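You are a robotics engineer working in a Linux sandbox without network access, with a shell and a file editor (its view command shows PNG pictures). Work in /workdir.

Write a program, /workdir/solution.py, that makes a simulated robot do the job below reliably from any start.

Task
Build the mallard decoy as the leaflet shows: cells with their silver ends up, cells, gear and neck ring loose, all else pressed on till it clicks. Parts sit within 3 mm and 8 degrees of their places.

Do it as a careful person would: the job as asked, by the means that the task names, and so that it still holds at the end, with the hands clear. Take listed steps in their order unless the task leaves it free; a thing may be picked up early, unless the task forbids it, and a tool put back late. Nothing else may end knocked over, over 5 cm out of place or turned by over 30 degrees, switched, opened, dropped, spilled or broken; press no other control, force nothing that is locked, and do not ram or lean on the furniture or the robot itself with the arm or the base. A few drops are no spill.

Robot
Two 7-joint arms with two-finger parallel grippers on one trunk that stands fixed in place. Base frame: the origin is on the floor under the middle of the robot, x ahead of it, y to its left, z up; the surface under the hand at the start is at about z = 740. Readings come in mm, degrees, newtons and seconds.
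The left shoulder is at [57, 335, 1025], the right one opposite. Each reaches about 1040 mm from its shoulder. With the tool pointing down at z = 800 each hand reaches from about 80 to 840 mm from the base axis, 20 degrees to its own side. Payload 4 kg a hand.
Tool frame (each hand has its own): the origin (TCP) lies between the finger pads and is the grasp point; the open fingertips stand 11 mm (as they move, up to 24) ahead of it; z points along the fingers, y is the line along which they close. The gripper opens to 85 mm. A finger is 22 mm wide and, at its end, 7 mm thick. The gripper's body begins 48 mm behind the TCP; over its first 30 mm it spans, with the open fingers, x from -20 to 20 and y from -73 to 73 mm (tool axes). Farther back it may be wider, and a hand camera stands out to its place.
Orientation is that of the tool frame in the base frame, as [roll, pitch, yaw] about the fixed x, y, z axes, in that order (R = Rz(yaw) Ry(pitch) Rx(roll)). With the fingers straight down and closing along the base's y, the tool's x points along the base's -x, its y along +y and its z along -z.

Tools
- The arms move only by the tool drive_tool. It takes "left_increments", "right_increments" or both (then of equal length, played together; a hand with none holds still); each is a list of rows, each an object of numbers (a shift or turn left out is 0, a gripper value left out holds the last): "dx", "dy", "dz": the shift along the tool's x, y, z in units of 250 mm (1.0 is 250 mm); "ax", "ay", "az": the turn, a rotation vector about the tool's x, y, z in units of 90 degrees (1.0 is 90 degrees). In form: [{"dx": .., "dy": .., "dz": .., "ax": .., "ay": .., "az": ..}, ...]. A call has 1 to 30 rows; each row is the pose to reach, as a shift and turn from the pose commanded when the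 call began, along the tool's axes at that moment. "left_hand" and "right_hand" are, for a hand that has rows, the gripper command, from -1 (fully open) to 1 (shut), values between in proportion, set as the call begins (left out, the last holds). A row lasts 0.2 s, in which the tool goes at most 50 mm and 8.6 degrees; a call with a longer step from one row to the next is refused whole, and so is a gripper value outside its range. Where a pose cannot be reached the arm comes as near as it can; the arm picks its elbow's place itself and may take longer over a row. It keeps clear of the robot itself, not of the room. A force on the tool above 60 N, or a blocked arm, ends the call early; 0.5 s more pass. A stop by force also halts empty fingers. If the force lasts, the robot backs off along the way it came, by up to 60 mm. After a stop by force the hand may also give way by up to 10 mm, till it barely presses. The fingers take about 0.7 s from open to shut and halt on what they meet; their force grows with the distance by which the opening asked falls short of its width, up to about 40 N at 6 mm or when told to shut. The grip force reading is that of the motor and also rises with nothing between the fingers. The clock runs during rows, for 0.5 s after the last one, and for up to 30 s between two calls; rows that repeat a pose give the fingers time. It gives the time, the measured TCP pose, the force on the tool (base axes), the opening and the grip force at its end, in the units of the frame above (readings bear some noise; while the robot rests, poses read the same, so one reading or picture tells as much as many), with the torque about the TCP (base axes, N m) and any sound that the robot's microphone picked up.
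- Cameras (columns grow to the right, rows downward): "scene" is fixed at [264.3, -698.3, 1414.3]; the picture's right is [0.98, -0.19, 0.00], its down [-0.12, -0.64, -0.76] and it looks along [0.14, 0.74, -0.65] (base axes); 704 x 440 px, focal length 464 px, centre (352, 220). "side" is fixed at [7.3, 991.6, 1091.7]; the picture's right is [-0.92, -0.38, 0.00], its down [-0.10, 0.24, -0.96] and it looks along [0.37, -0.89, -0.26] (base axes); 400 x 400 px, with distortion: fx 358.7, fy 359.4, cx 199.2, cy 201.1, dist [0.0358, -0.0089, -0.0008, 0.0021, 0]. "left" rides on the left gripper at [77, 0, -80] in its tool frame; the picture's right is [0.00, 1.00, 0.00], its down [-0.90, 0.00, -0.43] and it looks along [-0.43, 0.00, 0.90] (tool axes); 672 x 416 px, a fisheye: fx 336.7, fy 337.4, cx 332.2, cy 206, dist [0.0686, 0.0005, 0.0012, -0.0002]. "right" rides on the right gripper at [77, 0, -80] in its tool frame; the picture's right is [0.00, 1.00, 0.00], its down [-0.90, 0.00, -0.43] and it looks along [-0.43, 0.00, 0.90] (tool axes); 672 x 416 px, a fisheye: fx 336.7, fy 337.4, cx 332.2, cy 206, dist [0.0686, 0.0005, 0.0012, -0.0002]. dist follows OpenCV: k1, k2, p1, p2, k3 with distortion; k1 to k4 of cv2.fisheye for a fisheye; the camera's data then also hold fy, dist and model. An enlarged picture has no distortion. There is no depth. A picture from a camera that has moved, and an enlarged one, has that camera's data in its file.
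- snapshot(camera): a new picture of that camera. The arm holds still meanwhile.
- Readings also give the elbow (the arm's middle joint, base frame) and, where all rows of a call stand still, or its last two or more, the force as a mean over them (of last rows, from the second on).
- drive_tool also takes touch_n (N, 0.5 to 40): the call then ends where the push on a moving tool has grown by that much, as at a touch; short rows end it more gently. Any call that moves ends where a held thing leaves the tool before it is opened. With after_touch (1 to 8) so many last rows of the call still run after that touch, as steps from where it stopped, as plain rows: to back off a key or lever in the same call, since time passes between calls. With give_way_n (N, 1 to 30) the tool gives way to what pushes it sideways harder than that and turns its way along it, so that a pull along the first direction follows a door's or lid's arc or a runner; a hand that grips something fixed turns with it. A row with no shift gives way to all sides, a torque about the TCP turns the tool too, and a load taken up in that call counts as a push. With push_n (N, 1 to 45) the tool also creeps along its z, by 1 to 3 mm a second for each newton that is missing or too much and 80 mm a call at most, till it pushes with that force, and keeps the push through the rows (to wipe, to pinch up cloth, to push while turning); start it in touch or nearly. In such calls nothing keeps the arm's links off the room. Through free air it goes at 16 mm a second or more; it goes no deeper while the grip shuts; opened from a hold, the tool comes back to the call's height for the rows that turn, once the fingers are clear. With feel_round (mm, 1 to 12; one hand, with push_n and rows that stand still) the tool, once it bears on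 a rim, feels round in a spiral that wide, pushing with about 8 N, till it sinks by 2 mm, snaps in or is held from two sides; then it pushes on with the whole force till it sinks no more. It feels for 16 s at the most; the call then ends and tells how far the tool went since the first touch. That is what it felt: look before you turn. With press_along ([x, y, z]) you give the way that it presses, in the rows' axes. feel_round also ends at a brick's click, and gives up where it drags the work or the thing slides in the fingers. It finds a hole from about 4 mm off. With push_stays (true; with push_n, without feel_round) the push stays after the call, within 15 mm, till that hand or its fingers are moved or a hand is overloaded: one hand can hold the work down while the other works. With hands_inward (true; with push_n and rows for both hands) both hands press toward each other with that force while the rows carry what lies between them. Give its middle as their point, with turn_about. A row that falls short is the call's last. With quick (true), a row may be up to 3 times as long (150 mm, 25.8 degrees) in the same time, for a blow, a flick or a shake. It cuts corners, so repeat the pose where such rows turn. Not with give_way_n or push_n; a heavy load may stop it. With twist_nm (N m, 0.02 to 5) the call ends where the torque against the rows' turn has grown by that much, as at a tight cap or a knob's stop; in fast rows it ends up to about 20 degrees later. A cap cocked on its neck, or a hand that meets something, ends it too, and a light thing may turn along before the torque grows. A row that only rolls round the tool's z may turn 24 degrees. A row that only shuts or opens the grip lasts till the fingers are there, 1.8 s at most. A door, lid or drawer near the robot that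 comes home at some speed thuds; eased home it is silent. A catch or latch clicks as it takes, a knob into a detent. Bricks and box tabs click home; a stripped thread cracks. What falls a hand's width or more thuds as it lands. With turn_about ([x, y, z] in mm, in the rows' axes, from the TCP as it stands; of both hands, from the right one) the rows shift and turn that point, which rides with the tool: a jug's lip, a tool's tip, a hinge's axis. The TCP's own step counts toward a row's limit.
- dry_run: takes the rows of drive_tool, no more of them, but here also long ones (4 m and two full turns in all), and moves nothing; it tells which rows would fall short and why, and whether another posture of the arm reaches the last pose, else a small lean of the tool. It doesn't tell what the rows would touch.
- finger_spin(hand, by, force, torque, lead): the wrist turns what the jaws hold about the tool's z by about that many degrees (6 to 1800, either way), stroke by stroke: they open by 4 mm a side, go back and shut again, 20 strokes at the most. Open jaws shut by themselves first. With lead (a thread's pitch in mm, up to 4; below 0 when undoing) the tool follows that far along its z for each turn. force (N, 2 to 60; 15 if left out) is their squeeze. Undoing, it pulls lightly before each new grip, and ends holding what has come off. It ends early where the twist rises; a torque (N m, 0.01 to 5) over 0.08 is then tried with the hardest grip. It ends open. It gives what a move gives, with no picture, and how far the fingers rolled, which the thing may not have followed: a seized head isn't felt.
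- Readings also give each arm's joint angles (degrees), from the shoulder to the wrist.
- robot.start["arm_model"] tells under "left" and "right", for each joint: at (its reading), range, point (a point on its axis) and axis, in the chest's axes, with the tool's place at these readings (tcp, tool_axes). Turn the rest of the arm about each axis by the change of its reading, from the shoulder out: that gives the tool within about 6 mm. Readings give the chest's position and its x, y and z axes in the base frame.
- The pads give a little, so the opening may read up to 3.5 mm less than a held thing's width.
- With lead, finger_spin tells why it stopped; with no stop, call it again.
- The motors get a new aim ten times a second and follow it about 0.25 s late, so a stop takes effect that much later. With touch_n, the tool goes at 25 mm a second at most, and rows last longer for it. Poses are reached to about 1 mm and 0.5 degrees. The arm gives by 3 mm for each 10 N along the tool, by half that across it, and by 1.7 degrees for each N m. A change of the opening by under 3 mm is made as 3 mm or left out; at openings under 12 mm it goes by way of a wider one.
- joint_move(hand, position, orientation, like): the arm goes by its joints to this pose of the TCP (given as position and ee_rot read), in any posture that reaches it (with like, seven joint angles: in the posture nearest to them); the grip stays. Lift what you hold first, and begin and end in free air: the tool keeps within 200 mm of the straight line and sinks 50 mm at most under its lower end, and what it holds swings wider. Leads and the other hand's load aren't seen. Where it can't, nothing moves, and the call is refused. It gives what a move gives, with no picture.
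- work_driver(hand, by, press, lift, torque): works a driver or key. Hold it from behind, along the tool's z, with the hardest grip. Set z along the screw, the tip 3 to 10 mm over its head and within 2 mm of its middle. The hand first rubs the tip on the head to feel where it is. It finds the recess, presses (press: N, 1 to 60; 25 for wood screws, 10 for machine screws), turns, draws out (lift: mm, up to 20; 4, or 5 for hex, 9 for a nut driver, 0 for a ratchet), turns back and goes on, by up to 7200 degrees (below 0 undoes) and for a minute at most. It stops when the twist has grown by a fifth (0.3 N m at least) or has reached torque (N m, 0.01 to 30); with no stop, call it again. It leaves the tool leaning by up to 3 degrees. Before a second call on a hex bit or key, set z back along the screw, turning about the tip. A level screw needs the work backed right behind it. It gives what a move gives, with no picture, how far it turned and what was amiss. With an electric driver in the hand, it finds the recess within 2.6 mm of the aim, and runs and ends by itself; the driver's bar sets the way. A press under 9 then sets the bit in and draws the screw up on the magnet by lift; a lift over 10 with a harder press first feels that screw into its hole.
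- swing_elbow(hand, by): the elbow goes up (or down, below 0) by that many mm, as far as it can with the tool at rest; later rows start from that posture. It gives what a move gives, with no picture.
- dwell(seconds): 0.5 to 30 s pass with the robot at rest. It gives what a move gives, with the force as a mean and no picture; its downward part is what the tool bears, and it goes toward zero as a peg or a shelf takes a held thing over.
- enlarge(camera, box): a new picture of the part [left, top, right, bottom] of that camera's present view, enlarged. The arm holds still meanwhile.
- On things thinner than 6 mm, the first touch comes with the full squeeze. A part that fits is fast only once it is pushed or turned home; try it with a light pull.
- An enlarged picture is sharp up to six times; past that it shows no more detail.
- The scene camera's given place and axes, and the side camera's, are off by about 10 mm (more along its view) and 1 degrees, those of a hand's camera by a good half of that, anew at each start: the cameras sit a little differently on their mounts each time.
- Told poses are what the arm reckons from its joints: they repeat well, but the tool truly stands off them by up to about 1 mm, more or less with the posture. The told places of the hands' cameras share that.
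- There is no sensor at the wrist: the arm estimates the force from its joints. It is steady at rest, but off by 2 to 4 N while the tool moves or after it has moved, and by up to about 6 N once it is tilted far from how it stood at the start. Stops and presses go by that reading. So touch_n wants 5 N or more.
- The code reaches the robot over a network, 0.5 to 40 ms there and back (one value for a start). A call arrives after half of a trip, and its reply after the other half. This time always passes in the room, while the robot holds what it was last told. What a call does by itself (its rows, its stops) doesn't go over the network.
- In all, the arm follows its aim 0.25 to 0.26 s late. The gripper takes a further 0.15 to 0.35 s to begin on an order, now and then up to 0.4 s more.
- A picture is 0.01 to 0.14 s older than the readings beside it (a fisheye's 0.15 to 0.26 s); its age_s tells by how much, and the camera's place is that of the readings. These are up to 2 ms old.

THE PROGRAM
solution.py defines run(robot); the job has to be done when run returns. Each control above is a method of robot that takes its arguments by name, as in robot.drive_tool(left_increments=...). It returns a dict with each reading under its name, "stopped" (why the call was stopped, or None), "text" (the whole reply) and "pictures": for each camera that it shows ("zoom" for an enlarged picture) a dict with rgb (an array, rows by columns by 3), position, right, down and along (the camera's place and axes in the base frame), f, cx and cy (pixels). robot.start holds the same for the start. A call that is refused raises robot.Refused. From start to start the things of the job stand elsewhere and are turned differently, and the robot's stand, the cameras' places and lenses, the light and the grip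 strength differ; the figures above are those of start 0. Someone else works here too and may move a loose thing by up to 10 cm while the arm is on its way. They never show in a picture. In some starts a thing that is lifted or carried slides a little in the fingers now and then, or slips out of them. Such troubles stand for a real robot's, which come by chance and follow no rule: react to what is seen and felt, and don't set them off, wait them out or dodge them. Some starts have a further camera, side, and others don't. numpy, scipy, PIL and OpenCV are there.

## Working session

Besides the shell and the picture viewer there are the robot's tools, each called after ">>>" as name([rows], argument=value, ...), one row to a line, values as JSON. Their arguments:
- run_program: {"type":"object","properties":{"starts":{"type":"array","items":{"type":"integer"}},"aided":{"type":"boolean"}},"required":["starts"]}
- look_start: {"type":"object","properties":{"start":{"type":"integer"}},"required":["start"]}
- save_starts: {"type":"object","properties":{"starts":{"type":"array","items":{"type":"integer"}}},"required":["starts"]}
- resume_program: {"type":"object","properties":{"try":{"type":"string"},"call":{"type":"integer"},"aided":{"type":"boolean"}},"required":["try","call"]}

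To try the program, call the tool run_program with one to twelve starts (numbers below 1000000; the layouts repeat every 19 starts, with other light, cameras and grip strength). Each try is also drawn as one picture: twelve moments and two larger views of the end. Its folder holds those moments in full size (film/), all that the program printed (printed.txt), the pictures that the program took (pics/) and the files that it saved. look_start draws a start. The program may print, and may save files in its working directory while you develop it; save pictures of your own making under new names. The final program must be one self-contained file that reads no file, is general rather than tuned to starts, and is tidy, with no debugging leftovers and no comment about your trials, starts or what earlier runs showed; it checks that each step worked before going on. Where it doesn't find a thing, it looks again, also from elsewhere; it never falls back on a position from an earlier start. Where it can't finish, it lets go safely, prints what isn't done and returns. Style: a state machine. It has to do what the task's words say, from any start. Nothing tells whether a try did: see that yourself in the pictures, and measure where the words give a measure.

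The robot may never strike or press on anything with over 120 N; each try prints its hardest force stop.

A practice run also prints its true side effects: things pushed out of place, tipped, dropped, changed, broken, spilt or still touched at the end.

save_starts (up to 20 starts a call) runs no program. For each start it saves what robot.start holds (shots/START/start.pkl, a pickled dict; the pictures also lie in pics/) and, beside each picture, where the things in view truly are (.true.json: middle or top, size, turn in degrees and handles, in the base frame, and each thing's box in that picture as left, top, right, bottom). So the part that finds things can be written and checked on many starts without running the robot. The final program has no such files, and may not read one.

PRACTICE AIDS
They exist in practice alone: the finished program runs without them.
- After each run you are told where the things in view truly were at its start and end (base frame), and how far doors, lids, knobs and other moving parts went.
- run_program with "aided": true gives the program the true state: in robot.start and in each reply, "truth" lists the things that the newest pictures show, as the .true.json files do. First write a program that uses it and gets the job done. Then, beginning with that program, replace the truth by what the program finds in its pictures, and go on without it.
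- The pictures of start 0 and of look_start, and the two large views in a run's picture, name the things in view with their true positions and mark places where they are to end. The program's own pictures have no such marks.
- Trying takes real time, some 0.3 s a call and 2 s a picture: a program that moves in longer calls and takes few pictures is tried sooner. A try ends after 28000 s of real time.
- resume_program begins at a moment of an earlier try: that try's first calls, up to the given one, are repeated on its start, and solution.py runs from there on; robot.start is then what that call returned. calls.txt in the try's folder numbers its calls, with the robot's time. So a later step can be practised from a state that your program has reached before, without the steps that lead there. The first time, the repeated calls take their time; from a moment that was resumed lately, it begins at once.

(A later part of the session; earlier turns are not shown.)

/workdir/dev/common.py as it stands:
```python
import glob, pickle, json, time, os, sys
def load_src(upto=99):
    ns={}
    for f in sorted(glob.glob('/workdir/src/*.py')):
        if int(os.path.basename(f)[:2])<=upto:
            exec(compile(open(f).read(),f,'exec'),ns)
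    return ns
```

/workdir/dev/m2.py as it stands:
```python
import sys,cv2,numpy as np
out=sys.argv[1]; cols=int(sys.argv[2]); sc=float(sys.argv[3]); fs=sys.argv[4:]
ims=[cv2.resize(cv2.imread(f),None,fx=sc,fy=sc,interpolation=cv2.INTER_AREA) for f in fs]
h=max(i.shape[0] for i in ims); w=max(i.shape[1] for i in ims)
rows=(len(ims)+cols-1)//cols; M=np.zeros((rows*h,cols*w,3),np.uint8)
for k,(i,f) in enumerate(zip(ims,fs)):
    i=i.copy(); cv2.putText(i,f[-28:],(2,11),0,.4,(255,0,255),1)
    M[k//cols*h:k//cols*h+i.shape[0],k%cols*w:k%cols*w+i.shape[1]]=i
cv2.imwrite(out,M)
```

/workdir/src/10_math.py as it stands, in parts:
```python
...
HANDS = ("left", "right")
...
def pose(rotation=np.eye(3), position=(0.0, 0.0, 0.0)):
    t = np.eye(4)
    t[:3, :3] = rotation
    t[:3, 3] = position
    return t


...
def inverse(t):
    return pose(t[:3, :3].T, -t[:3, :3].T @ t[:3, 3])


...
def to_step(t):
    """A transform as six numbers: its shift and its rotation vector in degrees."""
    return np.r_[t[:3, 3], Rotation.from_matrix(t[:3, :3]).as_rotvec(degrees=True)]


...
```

View /workdir/view/a.png

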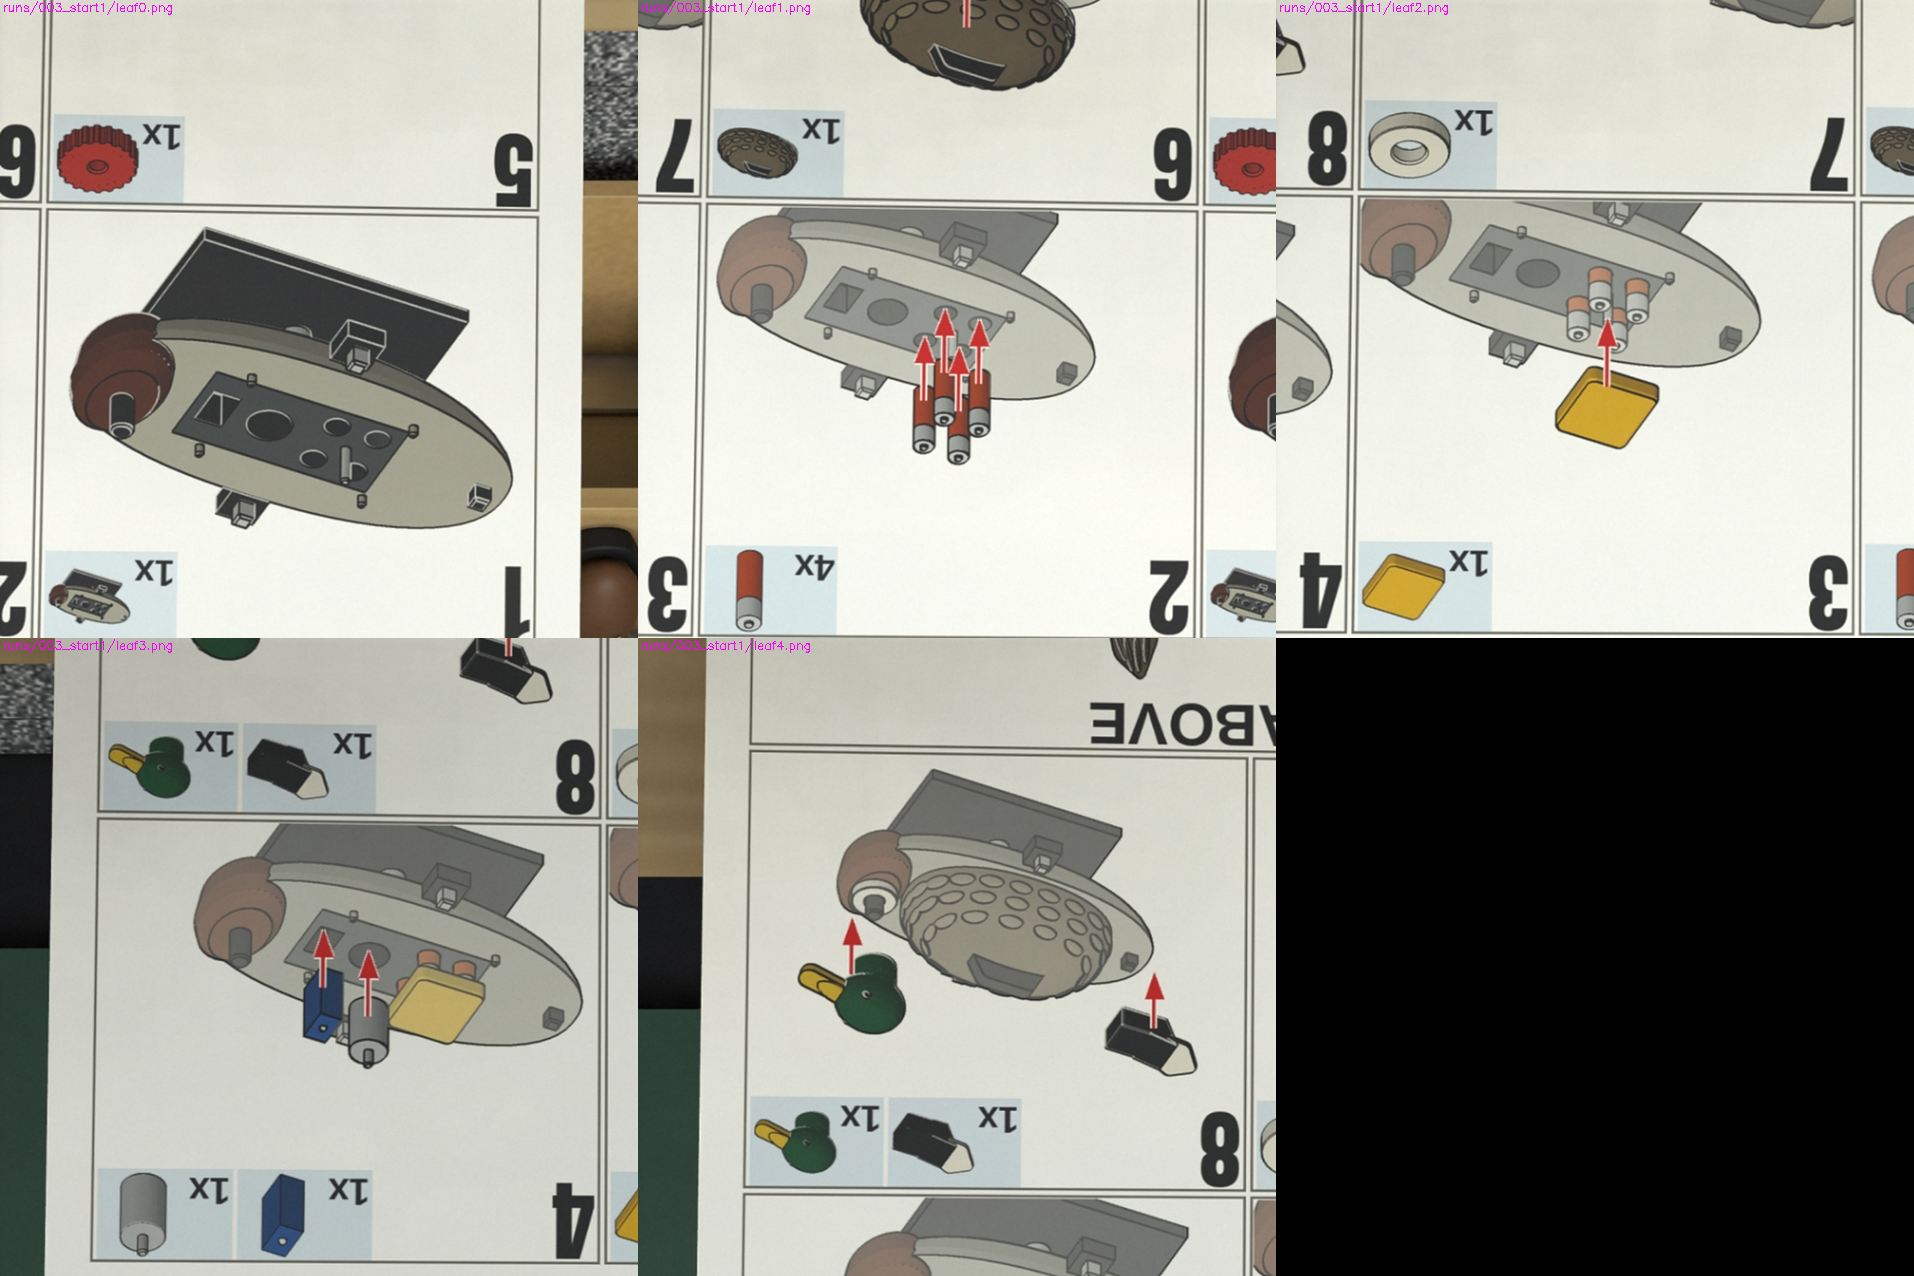

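```bash
cd /workdir; head -c 2500 runs/008_start3/calls.txt; echo; tail -c 1500 runs/008_start3/calls.txt; ls runs/008_start3/pics | head; ls runs/008_start3/pics | wc -l; tail -30 runs/008_start3/printed.txt | cut -c1-600; python3 - <<'E'
import pickle,glob
for f in sorted(glob.glob('runs/00[389]*/*.pkl')):
    p=pickle.load(open(f,'rb'))
    if 'box' in p and (p['box'][2]-p['box'][0]>250): print(f,p['box'],p['f'],p['cx'],p['cy'],p['rgb'].shape,[k for k in p])
E
```

```text
1 3.7 s joint_move
2 7.4 s joint_move
3 11.1 s joint_move
4 14.8 s joint_move
5 14.8 s enlarge
6 14.8 s enlarge
7 14.9 s enlarge
8 19.4 s joint_move
9 19.4 s enlarge
10 19.4 s enlarge
11 19.4 s enlarge
12 23.9 s joint_move
13 23.9 s enlarge
14 24.0 s enlarge
15 24.0 s enlarge
16 28.5 s joint_move
17 28.5 s enlarge
18 28.6 s enlarge
19 28.6 s enlarge
20 34.5 s joint_move
21 40.3 s joint_move
22 40.3 s enlarge
23 40.3 s enlarge
24 40.4 s enlarge
25 43.6 s joint_move
26 46.8 s joint_move
27 46.8 s enlarge
28 46.9 s enlarge
29 46.9 s enlarge
30 49.3 s joint_move
31 49.3 s enlarge
32 49.4 s enlarge
33 49.4 s enlarge
34 51.5 s joint_move
35 53.6 s joint_move
36 55.6 s joint_move
37 55.6 s enlarge
38 55.7 s enlarge
39 55.7 s enlarge
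40 58.0 s joint_move
41 60.2 s joint_move
42 60.2 s enlarge
43 60.2 s enlarge
44 60.2 s enlarge
45 62.9 s joint_move
46 65.4 s joint_move
47 65.4 s enlarge
48 65.5 s enlarge
49 65.5 s enlarge
50 65.6 s enlarge
51 65.6 s enlarge
52 65.6 s enlarge
53 68.8 s joint_move
54 71.8 s joint_move
55 73.6 s drive_tool
56 75.7 s drive_tool
57 77.0 s drive_tool
58 80.1 s drive_tool
59 83.2 s drive_tool
60 86.3 s drive_tool
61 89.5 s drive_tool
62 89.5 s snapshot
63 90.8 s drive_tool
64 92.1 s drive_tool
65 94.6 s drive_tool
66 95.5 s drive_tool
67 100.6 s drive_tool
68 103.7 s drive_tool
69 106.8 s drive_tool
70 110.0 s drive_tool
71 110.0 s snapshot
72 111.3 s drive_tool
73 113.4 s drive_tool
74 115.3 s drive_tool
75 116.5 s drive_tool
76 117.8 s drive_tool
77 120.9 s drive_tool
78 124.0 s drive_tool
79 127.1 s drive_tool
80 127.1 s snapshot
81 128.4 s drive_tool
82 129.6 s drive_tool
83 131.5 s drive_tool
84 132.8 s drive_tool
85 137.9 s drive_tool
86 141.0 s drive_tool
87 144.1 s drive_tool
88 147.2 s drive_tool
89 147.2 s snapshot
90 148.6 s drive_tool
91 150.7 s drive_tool
92 153.7 s drive_tool
93 155.8 s drive_tool
94 159.4 s drive_tool
95 159.4 s snapshot
96 160.5 s drive_tool
97 162.8 s drive_tool

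25 43.6 s joint_move
26 46.8 s joint_move
27 46.8 s enlarge
28 46.9 s enlarge
29 46.9 s enlarge
30 49.3 s joint_move
31 49.3 s enlarge
32 49.4 s enlarge
33 49.4 s enlarge
34 51.5 s joint_move
35 53.6 s joint_move
36 55.6 s joint_move
37 55.6 s enlarge
38 55.7 s enlarge
39 55.7 s enlarge
40 58.0 s joint_move
41 60.2 s joint_move
42 60.2 s enlarge
43 60.2 s enlarge
44 60.2 s enlarge
45 62.9 s joint_move
46 65.4 s joint_move
47 65.4 s enlarge
48 65.5 s enlarge
49 65.5 s enlarge
50 65.6 s enlarge
51 65.6 s enlarge
52 65.6 s enlarge
53 68.8 s joint_move
54 71.8 s joint_move
55 73.6 s drive_tool
56 75.7 s drive_tool
57 77.0 s drive_tool
58 80.1 s drive_tool
59 83.2 s drive_tool
60 86.3 s drive_tool
61 89.5 s drive_tool
62 89.5 s snapshot
63 90.8 s drive_tool
64 92.1 s drive_tool
65 94.6 s drive_tool
66 95.5 s drive_tool
67 100.6 s drive_tool
68 103.7 s drive_tool
69 106.8 s drive_tool
70 110.0 s drive_tool
71 110.0 s snapshot
72 111.3 s drive_tool
73 113.4 s drive_tool
74 115.3 s drive_tool
75 116.5 s drive_tool
76 117.8 s drive_tool
77 120.9 s drive_tool
78 124.0 s drive_tool
79 127.1 s drive_tool
80 127.1 s snapshot
81 128.4 s drive_tool
82 129.6 s drive_tool
83 131.5 s drive_tool
84 132.8 s drive_tool
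85 137.9 s drive_tool
86 141.0 s drive_tool
87 144.1 s drive_tool
88 147.2 s drive_tool
89 147.2 s snapshot
90 148.6 s drive_tool
91 150.7 s drive_tool
92 153.7 s drive_tool
93 155.8 s drive_tool
94 159.4 s drive_tool
95 159.4 s snapshot
96 160.5 s drive_tool
97 162.8 s drive_tool
000_left.json
000_left.png
000_right.json
000_right.png
000_scene.json
000_scene.png
000_side.json
000_side.png
007_zoom.json
007_zoom.png
84
neck15 left 103.7 [479.5, -137.9, 766.0] err [ -0.5  -0.5 103.7  -0.    0.1   0.1] F [0.9, 0.7, 0.1] w 0.0 30.7 None 
neck30 left 106.8 [480.0, -138.2, 763.6] err [ 0.5  0.3  2.4 -0.2 -0.   0. ] F [-6.9, 9.5, 29.5] w 0.0 31.0 None 
neck45 left 110.0 [480.1, -138.3, 763.6] err [0.1 0.1 0.  0.1 0.  0. ] F [-12.2, 16.1, 45.3] w 0.0 31.2 None 
[{'name': 'decoy hull', 'centre': [569.0, -53.0, 802.0], 'size': [272.0, 178.0, 125.0], 'yaw': -89.0, 'tilt': 0, 'foot_top_z': [740.0, 865.0]}]
go left 111.3 [480.0, -138.3, 763.7] err [-0.13 -0.03 19.9  -0.1  -0.   -0.  ] F [-2.4, 4.1, 14.4] w 0.0 30.8 None 
go left 113.4 [479.5, -138.2, 911.5] err [-0.5 -0.2 28.5  0.   0.2 -0. ] F [1.5, -1.4, -0.3] w 0.0 30.9 None 
go left 115.3 [557.5, -22.6, 911.1] err [-0.5 -0.2 28.9 -0.2 -0.   0.1] F [0.4, -0.2, 0.7] w 0.0 30.2 None 
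go left 116.5 [557.7, -22.8, 873.7] err [-0.3  0.  -6.   0.1  0.   0. ] F [0.7, 1.1, 0.1] w 0.0 30.6 stopped in row 4 (left hand): the force on the tool passed its limit at 60 N (the readings are from after the stop); the commanded pose is now the measured one {'stops so far': '1, the hardest at 60 N', 'stopped in row 4 (left hand)': 'the force on the tool passed its limit at 60 N (the readings are from after the stop); the commanded pose is now the measured one'}
wing left 117.8 [557.8, -22.7, 873.7] err [ -0.2  -0.1 -51.    0.1   0.    0. ] F [0.3, 1.4, 0.6] w 0.0 30.7 stopped in row 4 (left hand): the force on the tool changed by as much as was asked; the commanded pose now lies on the row's line, as far along as the tool got {'stops so far': '1, the hardest at 60 N', 'stopped in row 4 (left hand)': "the force on the tool changed by as much as was asked; the commanded pose now lies on the row's line, as far along as the tool got"}
wing15 left 120.9 [557.7, -22.7, 873.7] err [-0.1  0.   0.  -0.1  0.4 -0. ] F [-4.2, 4.6, 14.6] w 0.0 30.3 None {'stops so far': '1, the hardest at 60 N'}
wing30 left 124.0 [557.5, -22.7, 873.6] err [-0.2  0.   0.1 -0.   0.4  0. ] F [-9.8, 8.6, 30.4] w 0.0 30.5 None {'stops so far': '1, the hardest at 60 N'}
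wing45 left 127.1 [557.3, -22.7, 873.5] err [-0.2  0.   0.1  0.   0.4  0. ] F [-14.9, 12.1, 44.8] w 0.0 30.9 None {'stops so far': '1, the hardest at 60 N'}
[{'name': 'decoy hull', 'centre': [569.0, -53.0, 802.0], 'size': [272.0, 178.0, 125.0], 'yaw': -89.0, 'tilt': 0, 'foot_top_z': [740.0, 865.0]}]
go left 128.4 [557.7, -22.7, 873.6] err [-0.02 -0.   19.9   0.1  -0.8   0.  ] F [-4.7, 5.0, 16.4] w 0.0 30.4 None {'stops so far': '1, the hardest at 60 N'}
go left 129.6 [559.4, -22.8, 908.9] err [ 1.4  0.  31.1  0.1 -1.3  0. ] F [0.7, -0.2, 1.5] w 0.0 30.9 None {'stops so far': '1, the hardest at 60 N'}
go left 131.5 [481.3, 91.3, 911.1] err [ 1.3 -0.7 28.9 -0.  -1.2 -0. ] F [1.2, 0.8, 0.3] w 0.0 30.2 None {'stops so far': '1, the hardest at 60 N'}
go left 132.8 [480.6, 90.7, 849.9] err [ 0.6 -0.1 29.8  0.1 -1.4  0. ] F [2.1, -1.4, -0.2] w 0.0 31.0 None {'stops so far': '1, the hardest at 60 N'}
tail left 137.9 [479.8, 90.9, 805.2] err [-0.2 -0.3 29.5  0.1 -1.3  0. ] F [1.0, -0.6, -1.0] w 0.0 30.4 None {'stops so far': '1, the hardest at 60 N'}
tail15 left 141.0 [478.5, 90.5, 763.8] err [-1.5  0.1 70.9  0.1 -1.  -0.1] F [-2.2, 3.0, 15.3] w 0.0 30.5 None {'stops so far': '1, the hardest at 60 N'}
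tail30 left 144.1 [478.4, 90.5, 763.7] err [-0.1  0.   0.1  0.   0.3 -0. ] F [-6.4, 5.3, 29.2] w 0.0 30.8 None {'stops so far': '1, the hardest at 60 N'}
tail45 left 147.2 [478.2, 90.5, 763.6] err [-0.2 -0.   0.1 -0.   0.3 -0. ] F [-10.9, 8.0, 44.9] w 0.0 30.5 None {'stops so far': '1, the hardest at 60 N'}
[{'name': 'decoy hull', 'centre': [569.0, -53.0, 802.0], 'size': [272.0, 178.0, 125.0], 'yaw': -89.0, 'tilt': 0, 'foot_top_z': [740.0, 865.0]}]
go left 148.6 [478.6, 90.4, 763.8] err [ 0.54  0.14 19.8  -0.   -0.7   0.  ] F [0.3, 1.5, 7.6] w 0.0 30.7 None {'stops so far': '1, the hardest at 60 N'}
go left 150.7 [481.9, 91.7, 918.1] err [ 1.9 -1.1 21.9 -0.1 -0.9 -0. ] F [1.4, -1.1, -1.7] w 0.0 30.5 None {'stops so far': '1, the hardest at 60 N'}
go left 153.7 [506.9, -137.4, 916.9] err [ 1.9 -1.  23.1  0.  -1.  -0. ] F [1.7, -0.5, -2.6] w 0.0 30.8 None {'stops so far': '1, the hardest at 60 N'}
go left 155.8 [505.6, -137.4, 856.6] err [ 0.6 -1.  23.1  0.  -1.  -0. ] F [0.7, -0.8, -0.7] w 0.0 30.3 None {'stops so far': '1, the hardest at 60 N'}
side left 159.4 [491.6, -137.6, 857.1] err [ 1.6 -0.8 22.6 -0.1 -1.  -0. ] F [1.1, 0.3, -0.1] w 0.0 31.0 None {'stops so far': '1, the hardest at 60 N'}
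[{'name': 'decoy hull', 'centre': [569.0, -53.0, 802.0], 'size': [272.0, 178.0, 125.0], 'yaw': -89.0, 'tilt': 0, 'foot_top_z': [740.0, 865.0]}]
go left 160.5 [506.7, -137.9, 856.9] err [ 1.7 -0.5 22.8 -0.1 -1.  -0. ] F [1.0, -0.2, -0.9] w 0.0 31.0 None {'stops so far': '1, the hardest at 60 N'}
go left 162.8 [508.3, -137.7, 1017.4] err [ 3.3 -0.7 22.6  0.  -1.   0. ] F [0.7, 1.0, 0.4] w 0.0 30.5 None {'stops so far': '1, the hardest at 60 N'}
runs/008_start3/ho0_all.pkl [199, 72, 465, 338] 779.3 336.5 338.4 (672, 672, 3) ['position', 'right', 'down', 'along', 'f', 'cx', 'cy', 'age_s', 'rgb', 'T', 'box', 'truth', 'hand', 'width']
runs/008_start3/ho1_all.pkl [198, 73, 464, 339] 779.7 339.1 335.8 (672, 672, 3) ['position', 'right', 'down', 'along', 'f', 'cx', 'cy', 'age_s', 'rgb', 'T', 'box', 'truth', 'hand', 'width']
runs/008_start3/ho4_all.pkl [199, 74, 465, 339] 779.7 336.3 334.7 (672, 672, 3) ['position', 'right', 'down', 'along', 'f', 'cx', 'cy', 'age_s', 'rgb', 'T', 'box', 'truth', 'hand', 'width']
runs/008_start3/ho5_all.pkl [188, 60, 476, 349] 707.5 336.3 339.6 (672, 672, 3) ['position', 'right', 'down', 'along', 'f', 'cx', 'cy', 'age_s', 'rgb', 'T', 'box', 'truth', 'hand', 'width']
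runs/008_start3/ho6_all.pkl [180, 52, 485, 358] 659.4 335.1 338.4 (672, 672, 3) ['position', 'right', 'down', 'along', 'f', 'cx', 'cy', 'age_s', 'rgb', 'T', 'box', 'truth', 'hand', 'width']
runs/008_start3/hr0_all.pkl [187, 0, 477, 275] 663.2 336.4 501.9 (672, 672, 3) ['position', 'right', 'down', 'along', 'f', 'cx', 'cy', 'age_s', 'rgb', 'T', 'box', 'truth', 'hand', 'width']
runs/008_start3/hr1_all.pkl [187, 0, 477, 276] 663.2 336.4 500.8 (672, 672, 3) ['position', 'right', 'down', 'along', 'f', 'cx', 'cy', 'age_s', 'rgb', 'T', 'box', 'truth', 'hand', 'width']
runs/008_start3/hr2_all.pkl [186, 0, 477, 275] 660.6 337.7 501.4 (672, 672, 3) ['position', 'right', 'down', 'along', 'f', 'cx', 'cy', 'age_s', 'rgb', 'T', 'box', 'truth', 'hand', 'width']
runs/008_start3/hr3_all.pkl [186, 0, 476, 276] 662.9 338.9 501.0 (672, 672, 3) ['position', 'right', 'down', 'along', 'f', 'cx', 'cy', 'age_s', 'rgb', 'T', 'box', 'truth', 'hand', 'width']
runs/009_start3/hand_flatall.pkl [163, 74, 486, 398] 595.9 354.2 266.0 (672, 672, 3) ['position', 'right', 'down', 'along', 'f', 'cx', 'cy', 'age_s', 'rgb', 'T', 'box', 'truth', 'hand', 'width']
runs/009_start3/hand_sideall.pkl [153, 73, 477, 396] 593.6 376.7 269.1 (672, 672, 3) ['position', 'right', 'down', 'along', 'f', 'cx', 'cy', 'age_s', 'rgb', 'T', 'box', 'truth', 'hand', 'width']
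runs/009_start3/hull0.pkl [187, 0, 477, 275] 663.2 336.4 501.9 (672, 672, 3) ['position', 'right', 'down', 'along', 'f', 'cx', 'cy', 'age_s', 'rgb', 'T', 'box', 'truth', 'hand', 'width']
runs/009_start3/hull1.pkl [187, 0, 477, 276] 663.2 336.4 500.8 (672, 672, 3) ['position', 'right', 'down', 'along', 'f', 'cx', 'cy', 'age_s', 'rgb', 'T', 'box', 'truth', 'hand', 'width']
runs/009_start3/hull2.pkl [186, 0, 476, 275] 662.9 338.9 502.0 (672, 672, 3) ['position', 'right', 'down', 'along', 'f', 'cx', 'cy', 'age_s', 'rgb', 'T', 'box', 'truth', 'hand', 'width']
runs/009_start3/hull3.pkl [195, 70, 468, 343] 756.2 337.7 334.5 (672, 672, 3) ['position', 'right', 'down', 'along', 'f', 'cx', 'cy', 'age_s', 'rgb', 'T', 'box', 'truth', 'hand', 'width']
runs/009_start3/hull4.pkl [196, 69, 469, 342] 756.2 335.0 337.2 (672, 672, 3) ['position', 'right', 'down', 'along', 'f', 'cx', 'cy', 'age_s', 'rgb', 'T', 'box', 'truth', 'hand', 'width']
runs/009_start3/hull5.pkl [195, 69, 468, 342] 756.2 337.7 337.2 (672, 672, 3) ['position', 'right', 'down', 'along', 'f', 'cx', 'cy', 'age_s', 'rgb', 'T', 'box', 'truth', 'hand', 'width']
runs/009_start3/own16.pkl [74, 58, 590, 416] 322.3 336.2 288.9 (672, 672, 3) ['position', 'right', 'down', 'along', 'f', 'cx', 'cy', 'age_s', 'rgb', 'T', 'box', 'truth', 'hand', 'width']
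runs/009_start3/own50.pkl [74, 58, 590, 416] 322.3 336.2 288.9 (672, 672, 3) ['position', 'right', 'down', 'along', 'f', 'cx', 'cy', 'age_s', 'rgb', 'T', 'box', 'truth', 'hand', 'width']
runs/009_start3/own85.pkl [74, 58, 590, 416] 322.3 336.2 288.9 (672, 672, 3) ['position', 'right', 'down', 'along', 'f', 'cx', 'cy', 'age_s', 'rgb', 'T', 'box', 'truth', 'hand', 'width']
```

View /workdir/view/scenes0.png

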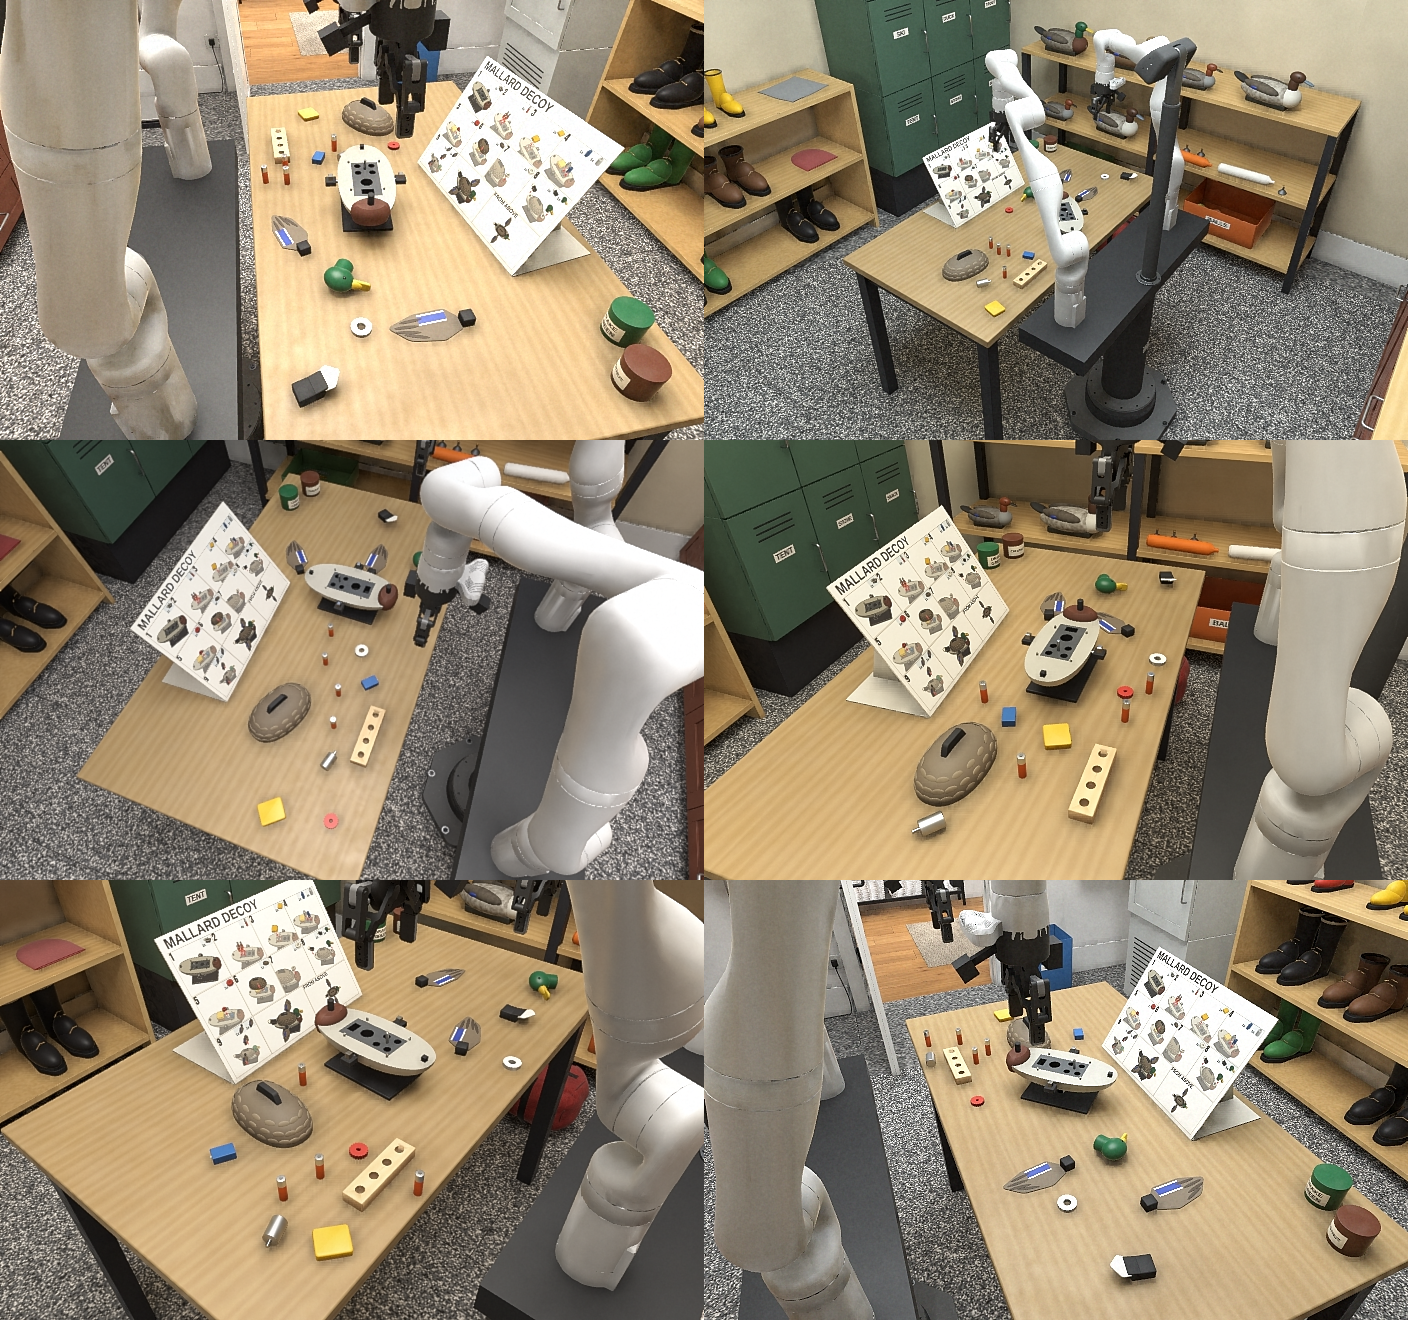

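```bash
cd /workdir; python3 dev/m2.py view/a.png 4 0.7 runs/009_start3/{hand_flat85,hand_flat50,hand_flat16,hand_flatall,hand_side16,hand_sideall,own85,own16}.png; cat dev/hand_ortho.py; python3 - <<'E'
import pickle
for n in 'back head tail left receiver motor cell gear ring lid'.split():
    P,T=pickle.load(open(f'dev/fit2_{n}.pkl','rb')); print(n,{k:round(float(v),2) for k,v in P.items()})
P,T,m=pickle.load(open('dev/hull2.pkl','rb')); print({k:round(float(v),2) for k,v in P.items()})
E
```

```text
from vis import *
MR=pickle.load(open('dev/mr2.pkl','rb')); D='runs/009_start3/'
def ortho(name,ax,lo,hi,zlo,zhi,s,off=0):
    v=loadview(D+name+'.pkl',from_step(MR)); T,w=pickle.load(open(D+name+'.tool','rb'))
    a,z=np.meshgrid(np.arange(lo,hi,1/s),np.arange(zlo,zhi,1/s)); P=np.zeros(a.shape+(3,)); P[...,ax]=a; P[...,2]=z
    c=apply(inverse(T),v.camera[:3,3]); P[...,1-ax]=off*np.sign(c[1-ax])
    im=cv2.remap(v.rgb[...,::-1],v.project(apply(T,P)).astype(np.float32),None,cv2.INTER_CUBIC); im=(255*(im/255.)**.55).astype(np.uint8)
    g=20 if s>2 else 40
    for k in range(-400,400,g):
        if lo<k<hi: x=int((k-lo)*s); im[::4,x]=(0,0,255); cv2.putText(im,str(k),(x-8,10),0,.35,(0,0,255),1)
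        if zlo<k<zhi: y=int((k-zlo)*s); im[y,::4]=(0,0,255); cv2.putText(im,str(k),(0,y-2),0,.35,(0,0,255),1)
    print(name,c); return im
a=[ortho('hand_%s%d'%(t,w),1,-85,85,-120,35,3.6,11) for t,w in(('flat',85),('flat',50),('flat',16))] if abs(apply(inverse(pickle.load(open(D+'hand_flat85.tool','rb'))[0]),[480,-200,1100])[0])>200 else None
b=[ortho('hand_side16',0,-85,85,-120,35,3.6,20),ortho('hand_sideall',0,-170,170,-275,35,1.8,0),ortho('hand_flatall',1,-170,170,-275,35,1.8,0)]
cv2.imwrite('view/m1.png',np.vstack([np.hstack([i[:558,:612] for i in a]),np.hstack([i[:558,:612] for i in b])]))
back {'a': 88.98, 'b': 56.18, 'h': 53.2, 'q': 2.45, 'pw': 2.31, 'x0': 33.37, 'x1': 20.59, 'top': 72.77, 't': 12.0, 'e': 2.19}
head {'r': 17.95, 'a': 29.93, 'b': 21.53, 'c': 24.98, 'x': 3.05, 'z': 39.16, 'bx': 44.94, 'bz': 32.12, 'ba': 13.13, 'bl': 19.14, 'bw': 10.01, 'bt': 3.36, 'bc': 7.34, 'ux': 35.36, 'uz': 37.86, 'ua': 24.81, 'ul': 16.01, 'uw': 8.85, 'ut': 6.55, 'er': 3.33, 'ex': 14.05, 'ey': 17.03, 'ez': 47.95, 'hr': 8.58}
tail {'a': 13.56, 'b': 17.0, 'h': 19.82, 'e': 1.4, 'w0': -13.92, 'w1': -34.18, 'z1': 22.66, 'w2': -29.84, 'z2': 13.52, 'fx': -44.47, 'fz': 23.03, 'fa': 17.62, 'f0': 17.12, 'f1': 19.38, 'fl': 14.98, 'f2': 2.05, 'ft': 3.28, 'w3': -24.41}
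left {'a': 12.0, 'h': 20.25, 'e': 1.5, 'x0': -13.76, 'y0': 12.81, 'x1': -35.0, 'y1': 31.06, 'x2': -34.72, 'y2': 90.14, 'x3': -18.31, 'y3': 136.25, 'x4': -14.94, 'y4': 137.65, 'x5': 16.52, 'y5': 109.44, 'x6': 28.51, 'y6': 49.66, 'x7': 13.36, 'y7': 12.65, 't': 1.52, 'z': 2.27, 'sx': -19.93, 'sa': 7.87, 'sb': 11.08, 's0': 31.87, 's1': 84.08}
receiver {'a': 8.0, 'b': 13.0, 'h': 39.65, 'e': 1.2, 'r': 3.02, 'z': 38.23}
motor {'r': 13.0, 'h': 37.69, 'ch': 1.52, 'c2': 0.24, 'sr': 3.0, 'sh': 50.0, 'sc': 1.09}
cell {'r': 7.0, 'h': 48.01, 'ch': -0.17, 'nr': 2.58, 'nh': 50.0, 'band': 34.17}
gear {'root': 15.4, 'tip': 16.55, 'h': 9.0, 'r1': 4.35}
ring {'r': 18.46, 'h': 8.99, 'ch': 0.4, 'r1': 8.55}
lid {'a': 24.5, 'b': 27.5, 'h': 13.08, 'e': 2.0, 'c': 5.44}
{'da': 135.0, 'db': 62.0, 'pw': 2.3, 'pl0': -59.95, 'pl1': 63.9, 'plw': 29.97, 'cx0': -45.95, 'cx1': -19.99, 'cy': 15.98, 'cr': 7.58, 'postx': -32.97, 'postr': 3.02, 'posth': 109.97, 'mx': 15.95, 'mr': 13.39, 'rx': 48.92, 'ra': 8.42, 'rb': 13.41, 'pinx0': -59.97, 'pinx1': 43.92, 'piny': 34.99, 'pinr': 2.59, 'pinh': 91.67, 'tx': -118.9, 'th': 5.03, 'ttop': 96.03, 'tch': 1.58, 'nx': 109.79, 'nr': 6.94, 'ntop': 124.8, 'wy': 76.93, 'wx': -3.98, 'wh': 5.09, 'wtop': 92.8, 'wch': 1.51, 'wb': 12.01, 'wb1': 80.96, 'wb0': 69.06, 'ba': 84.55, 'bb': 54.63, 'bh': 11.18, 'bx': -0.11, 'brx': 109.76, 'bra': 27.48, 'brb': 41.19, 'brc': 30.47, 'brz': 81.04, 'brlat': 40.2, 'brlow': -46.24, 'bowl': 49.85, 'D': 85.0}
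```

View /workdir/view/a.png

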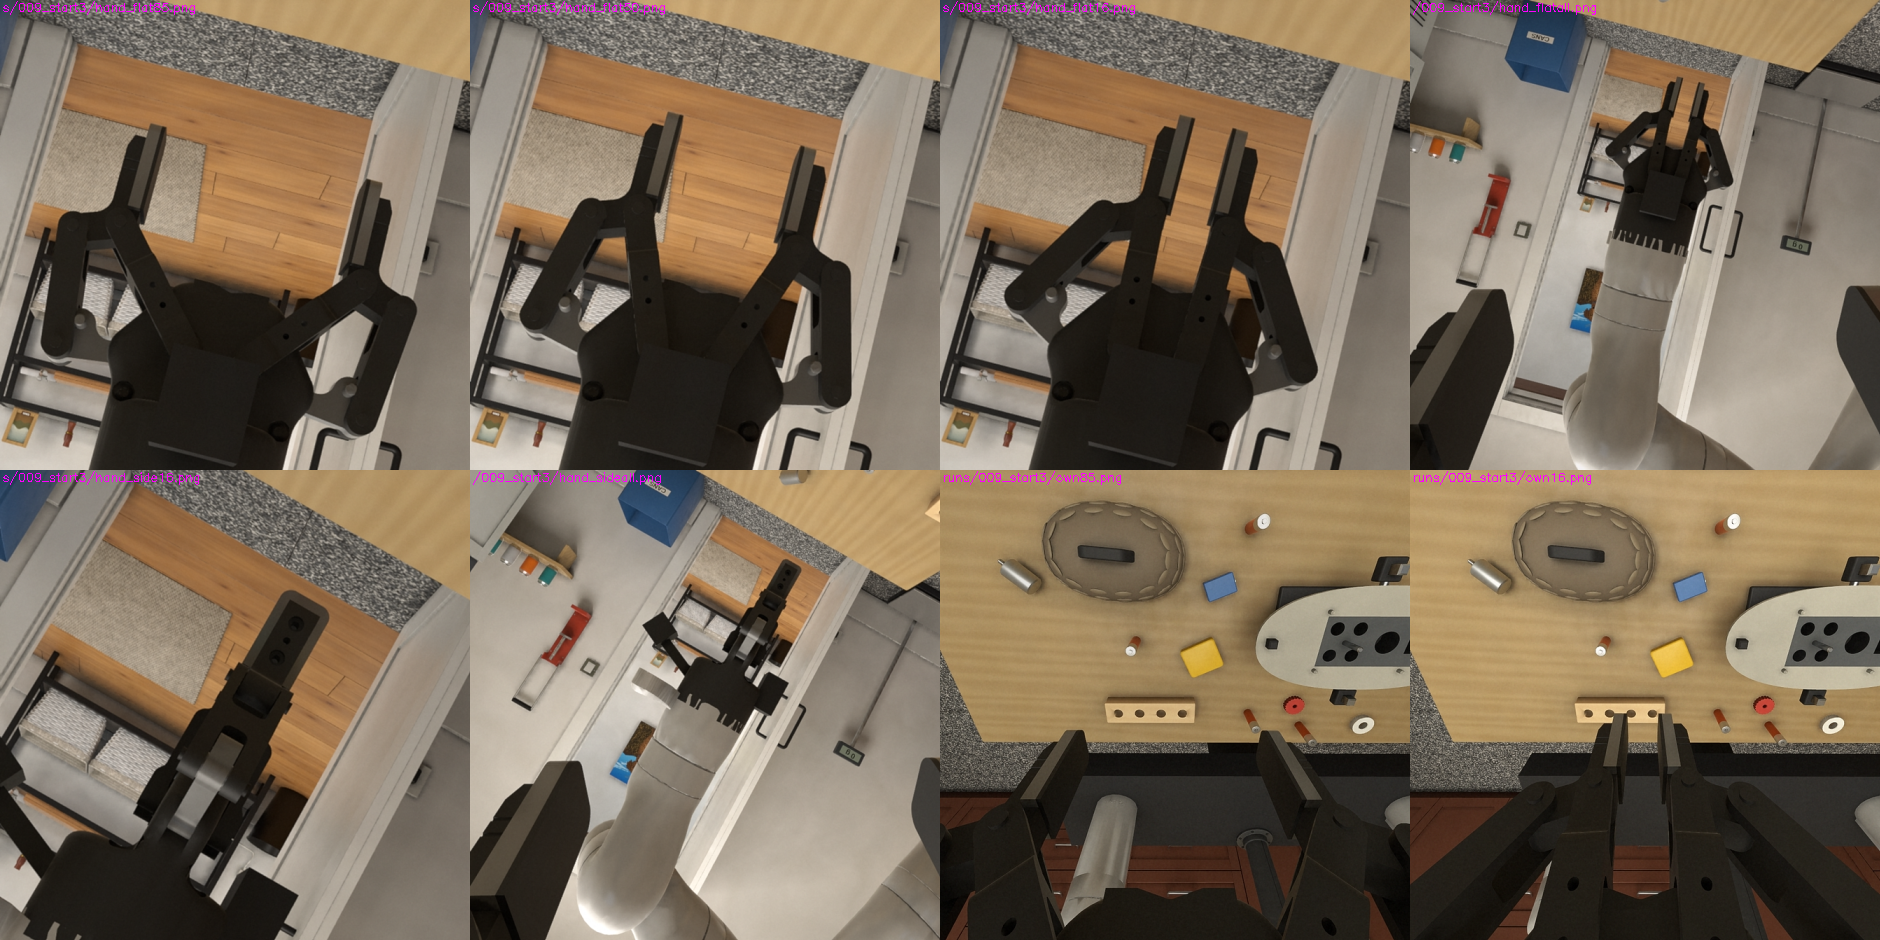

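```bash
cd /workdir; python3 - <<'E'
import sys; sys.path.insert(0,'dev')
from vis import *
A=[]
for s in range(19):
    d=pickle.load(open(f'shots/{s}/start.pkl','rb'))
    for h in HANDS:
        T=pose(Rotation.from_euler('xyz',d[h+'_ee_rot'],degrees=True).as_matrix(),d[h+'_position']); p=d['pictures'][h]
        C=pose(np.column_stack([p['right'],p['down'],p['along']]),p['position'])
        M=inverse(T)@C; N=pose(np.array([[0,1,0],[-0.9035,0,-0.4285],[-0.4285,0,0.9035]]).T,[77,0,-80])
        A.append(to_step(inverse(N)@M))
        if s<4: print(s,h,M[:3,3],A[-1],p['f'],p['fy'],p['cx'],p['cy'],p['dist'],p['rgb'].shape)
A=np.array(A); print(A.mean(0),A.std(0))
d=pickle.load(open('shots/0/start.pkl','rb')); print([k for k in d]); print(d['text'][:1500])
for s in range(19):
    t=json.load(open(f'shots/{s}/pics/000_scene.true.json'))['things']
    print(s,[(x['name'][:7],[int(v) for v in x['centre']],int(x['yaw']),x['tilt']) for x in t if any(k in x['name'] for k in('leaf','block','tin','head','hull'))])
E
```

```text
0 left [ 76.34  -0.53 -78.57] [-0.53 -0.01  1.58 -0.11 -0.04 -0.05] 336.7 337.4 332.2 206.0 [ 0.07  0.    0.   -0.  ] (416, 672, 3)
0 right [ 77.04   0.63 -79.87] [ 0.63 -0.09  0.1  -0.1  -0.02 -0.02] 336.7 337.4 332.2 206.0 [ 0.07  0.    0.   -0.  ] (416, 672, 3)
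1 left [ 77.9   0.3 -78.4] [ 0.3  -1.5   1.06 -0.09 -0.02 -0.01] 336.7 337.4 332.2 206.0 [ 0.07  0.    0.   -0.  ] (416, 672, 3)
1 right [ 76.6  -0.5 -79.7] [-0.5   0.23  0.44 -0.11  0.03 -0.02] 336.7 337.4 332.2 206.0 [ 0.07  0.    0.   -0.  ] (416, 672, 3)
2 left [ 77.3    0.66 -79.1 ] [ 0.66 -0.66  0.68 -0.16  0.08 -0.03] 336.7 337.4 332.2 206.0 [ 0.07  0.    0.   -0.  ] (416, 672, 3)
2 right [ 76.66  -0.37 -80.13] [-0.37  0.36  0.02 -0.1  -0.04  0.02] 336.7 337.4 332.2 206.0 [ 0.07  0.    0.   -0.  ] (416, 672, 3)
3 left [ 77.8    0.04 -78.7 ] [ 0.04 -1.28  0.83 -0.12  0.01  0.  ] 336.7 337.4 332.2 206.0 [ 0.07  0.    0.   -0.  ] (416, 672, 3)
3 right [ 76.16  -0.27 -79.93] [-0.27  0.73  0.42 -0.12 -0.06 -0.03] 336.7 337.4 332.2 206.0 [ 0.07  0.    0.   -0.  ] (416, 672, 3)
[-0.06 -0.26  0.77 -0.12  0.01 -0.01] [0.63 0.57 0.58 0.05 0.05 0.05]
['stopped', 'text', 'clock', 'left_position', 'left_ee_rot', 'left_contact_force', 'left_torque', 'left_gripper_width', 'left_grip_force', 'left_joint angles', 'left_elbow', 'right_position', 'right_ee_rot', 'right_contact_force', 'right_torque', 'right_gripper_width', 'right_grip_force', 'right_joint angles', 'right_elbow', 'chest position', 'chest axes', 'pictures', 'arm_model']
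clock: 0.0
left_position: [456.7, 294.3, 1031.8]
left_ee_rot: [-180.0, -0.1, 179.9]
left_contact_force: [0.0, 0.0, 0.0]
left_torque: [0.0, 0.0, 0.0]
left_gripper_width: 85.1
left_grip_force: 0.0
left_joint angles: [-27.8, 18.7, -44.2, 92.5, 13.3, 74.4, 161.6]
left_elbow: [172.0, 396.9, 1425.1]
right_position: [425.1, -173.4, 1127.4]
right_ee_rot: [-180.0, -0.1, -179.9]
right_contact_force: [0.0, 0.0, 0.0]
right_torque: [0.0, 0.0, 0.0]
right_gripper_width: 85.1
right_grip_force: 0.0
right_joint angles: [-5.3, 14.9, -38.6, 77.6, 9.2, 90.8, 147.9]
right_elbow: [163.0, -346.0, 1432.1]
chest position: [0.0, -0.3, 1024.8]
chest axes: [[1.0, 0.0, 0.0], [0.0, 1.0, 0.0], [0.0, 0.0, 1.0]]
0 [('decoy h', [456, 99, 802], -98, 0), ('green d', [373, -125, 757], -33, 84), ('drilled', [285, 390, 751], -90, 0)]
1 [('decoy h', [350, -63, 802], -42, 0), ('green d', [601, -156, 757], 82, 84), ('leaflet', [782, -26, 873], -91, 0)]
2 [('decoy h', [619, -184, 802], 179, 0), ('green d', [456, -394, 757], 122, 84), ('drilled', [435, 190, 751], -90, 0)]
3 [('decoy h', [480, -31, 802], -90, 0), ('green d', [481, -424, 757], -161, 84), ('drilled', [335, 240, 751], -90, 0)]
4 [('decoy h', [563, 171, 802], -3, 0), ('green d', [418, -326, 757], 126, 84), ('drilled', [385, 390, 751], -90, 0)]
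5 [('decoy h', [590, 77, 802], 136, 0), ('green d', [620, -149, 757], 25, 84), ('drilled', [385, 290, 751], -90, 0)]
6 [('decoy h', [722, -16, 802], -86, 0), ('green d', [683, -514, 757], -105, 84), ('drilled', [485, 240, 751], -90, 0)]
7 [('decoy h', [526, 39, 802], 89, 0), ('green d', [347, -77, 757], 83, 84), ('drilled', [335, 290, 751], -90, 0)]
8 [('decoy h', [484, -56, 802], 179, 0), ('green d', [271, -302, 757], -71, 84), ('drilled', [285, 190, 751], -90, 0)]
9 [('decoy h', [543, -123, 802], -152, 0), ('green d', [316, -199, 757], 1, 84), ('drilled', [335, 190, 751], -90, 0)]
10 [('decoy h', [490, -133, 802], 177, 0), ('green d', [229, -438, 757], 35, 84), ('leaflet', [763, -85, 873], -89, 0)]
11 [('decoy h', [564, 41, 802], -89, 0), ('green d', [384, -215, 757], 171, 84), ('drilled', [385, 390, 751], -90, 0)]
12 [('decoy h', [387, 103, 802], 106, 0), ('green d', [251, -202, 757], -168, 84), ('drilled', [285, 390, 751], -90, 0)]
13 [('decoy h', [632, 72, 802], 91, 0), ('green d', [498, -179, 757], -13, 84), ('drilled', [435, 290, 751], -90, 0)]
14 [('decoy h', [447, 117, 802], 174, 0), ('green d', [264, -61, 757], -173, 84), ('drilled', [285, 390, 751], -90, 0)]
15 [('decoy h', [592, -10, 802], -13, 0), ('green d', [381, -323, 757], -172, 84), ('drilled', [385, 340, 751], -90, 0)]
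16 [('decoy h', [389, -155, 802], -23, 0), ('green d', [324, -407, 757], -177, 84), ('leaflet', [765, -106, 873], -91, 0)]
17 [('decoy h', [535, -37, 802], -117, 0), ('green d', [316, -423, 757], -73, 84), ('drilled', [335, 240, 751], -90, 0)]
18 [('decoy h', [553, 110, 802], 77, 0), ('green d', [400, -265, 757], -3, 84), ('drilled', [385, 390, 751], -90, 0)]
```

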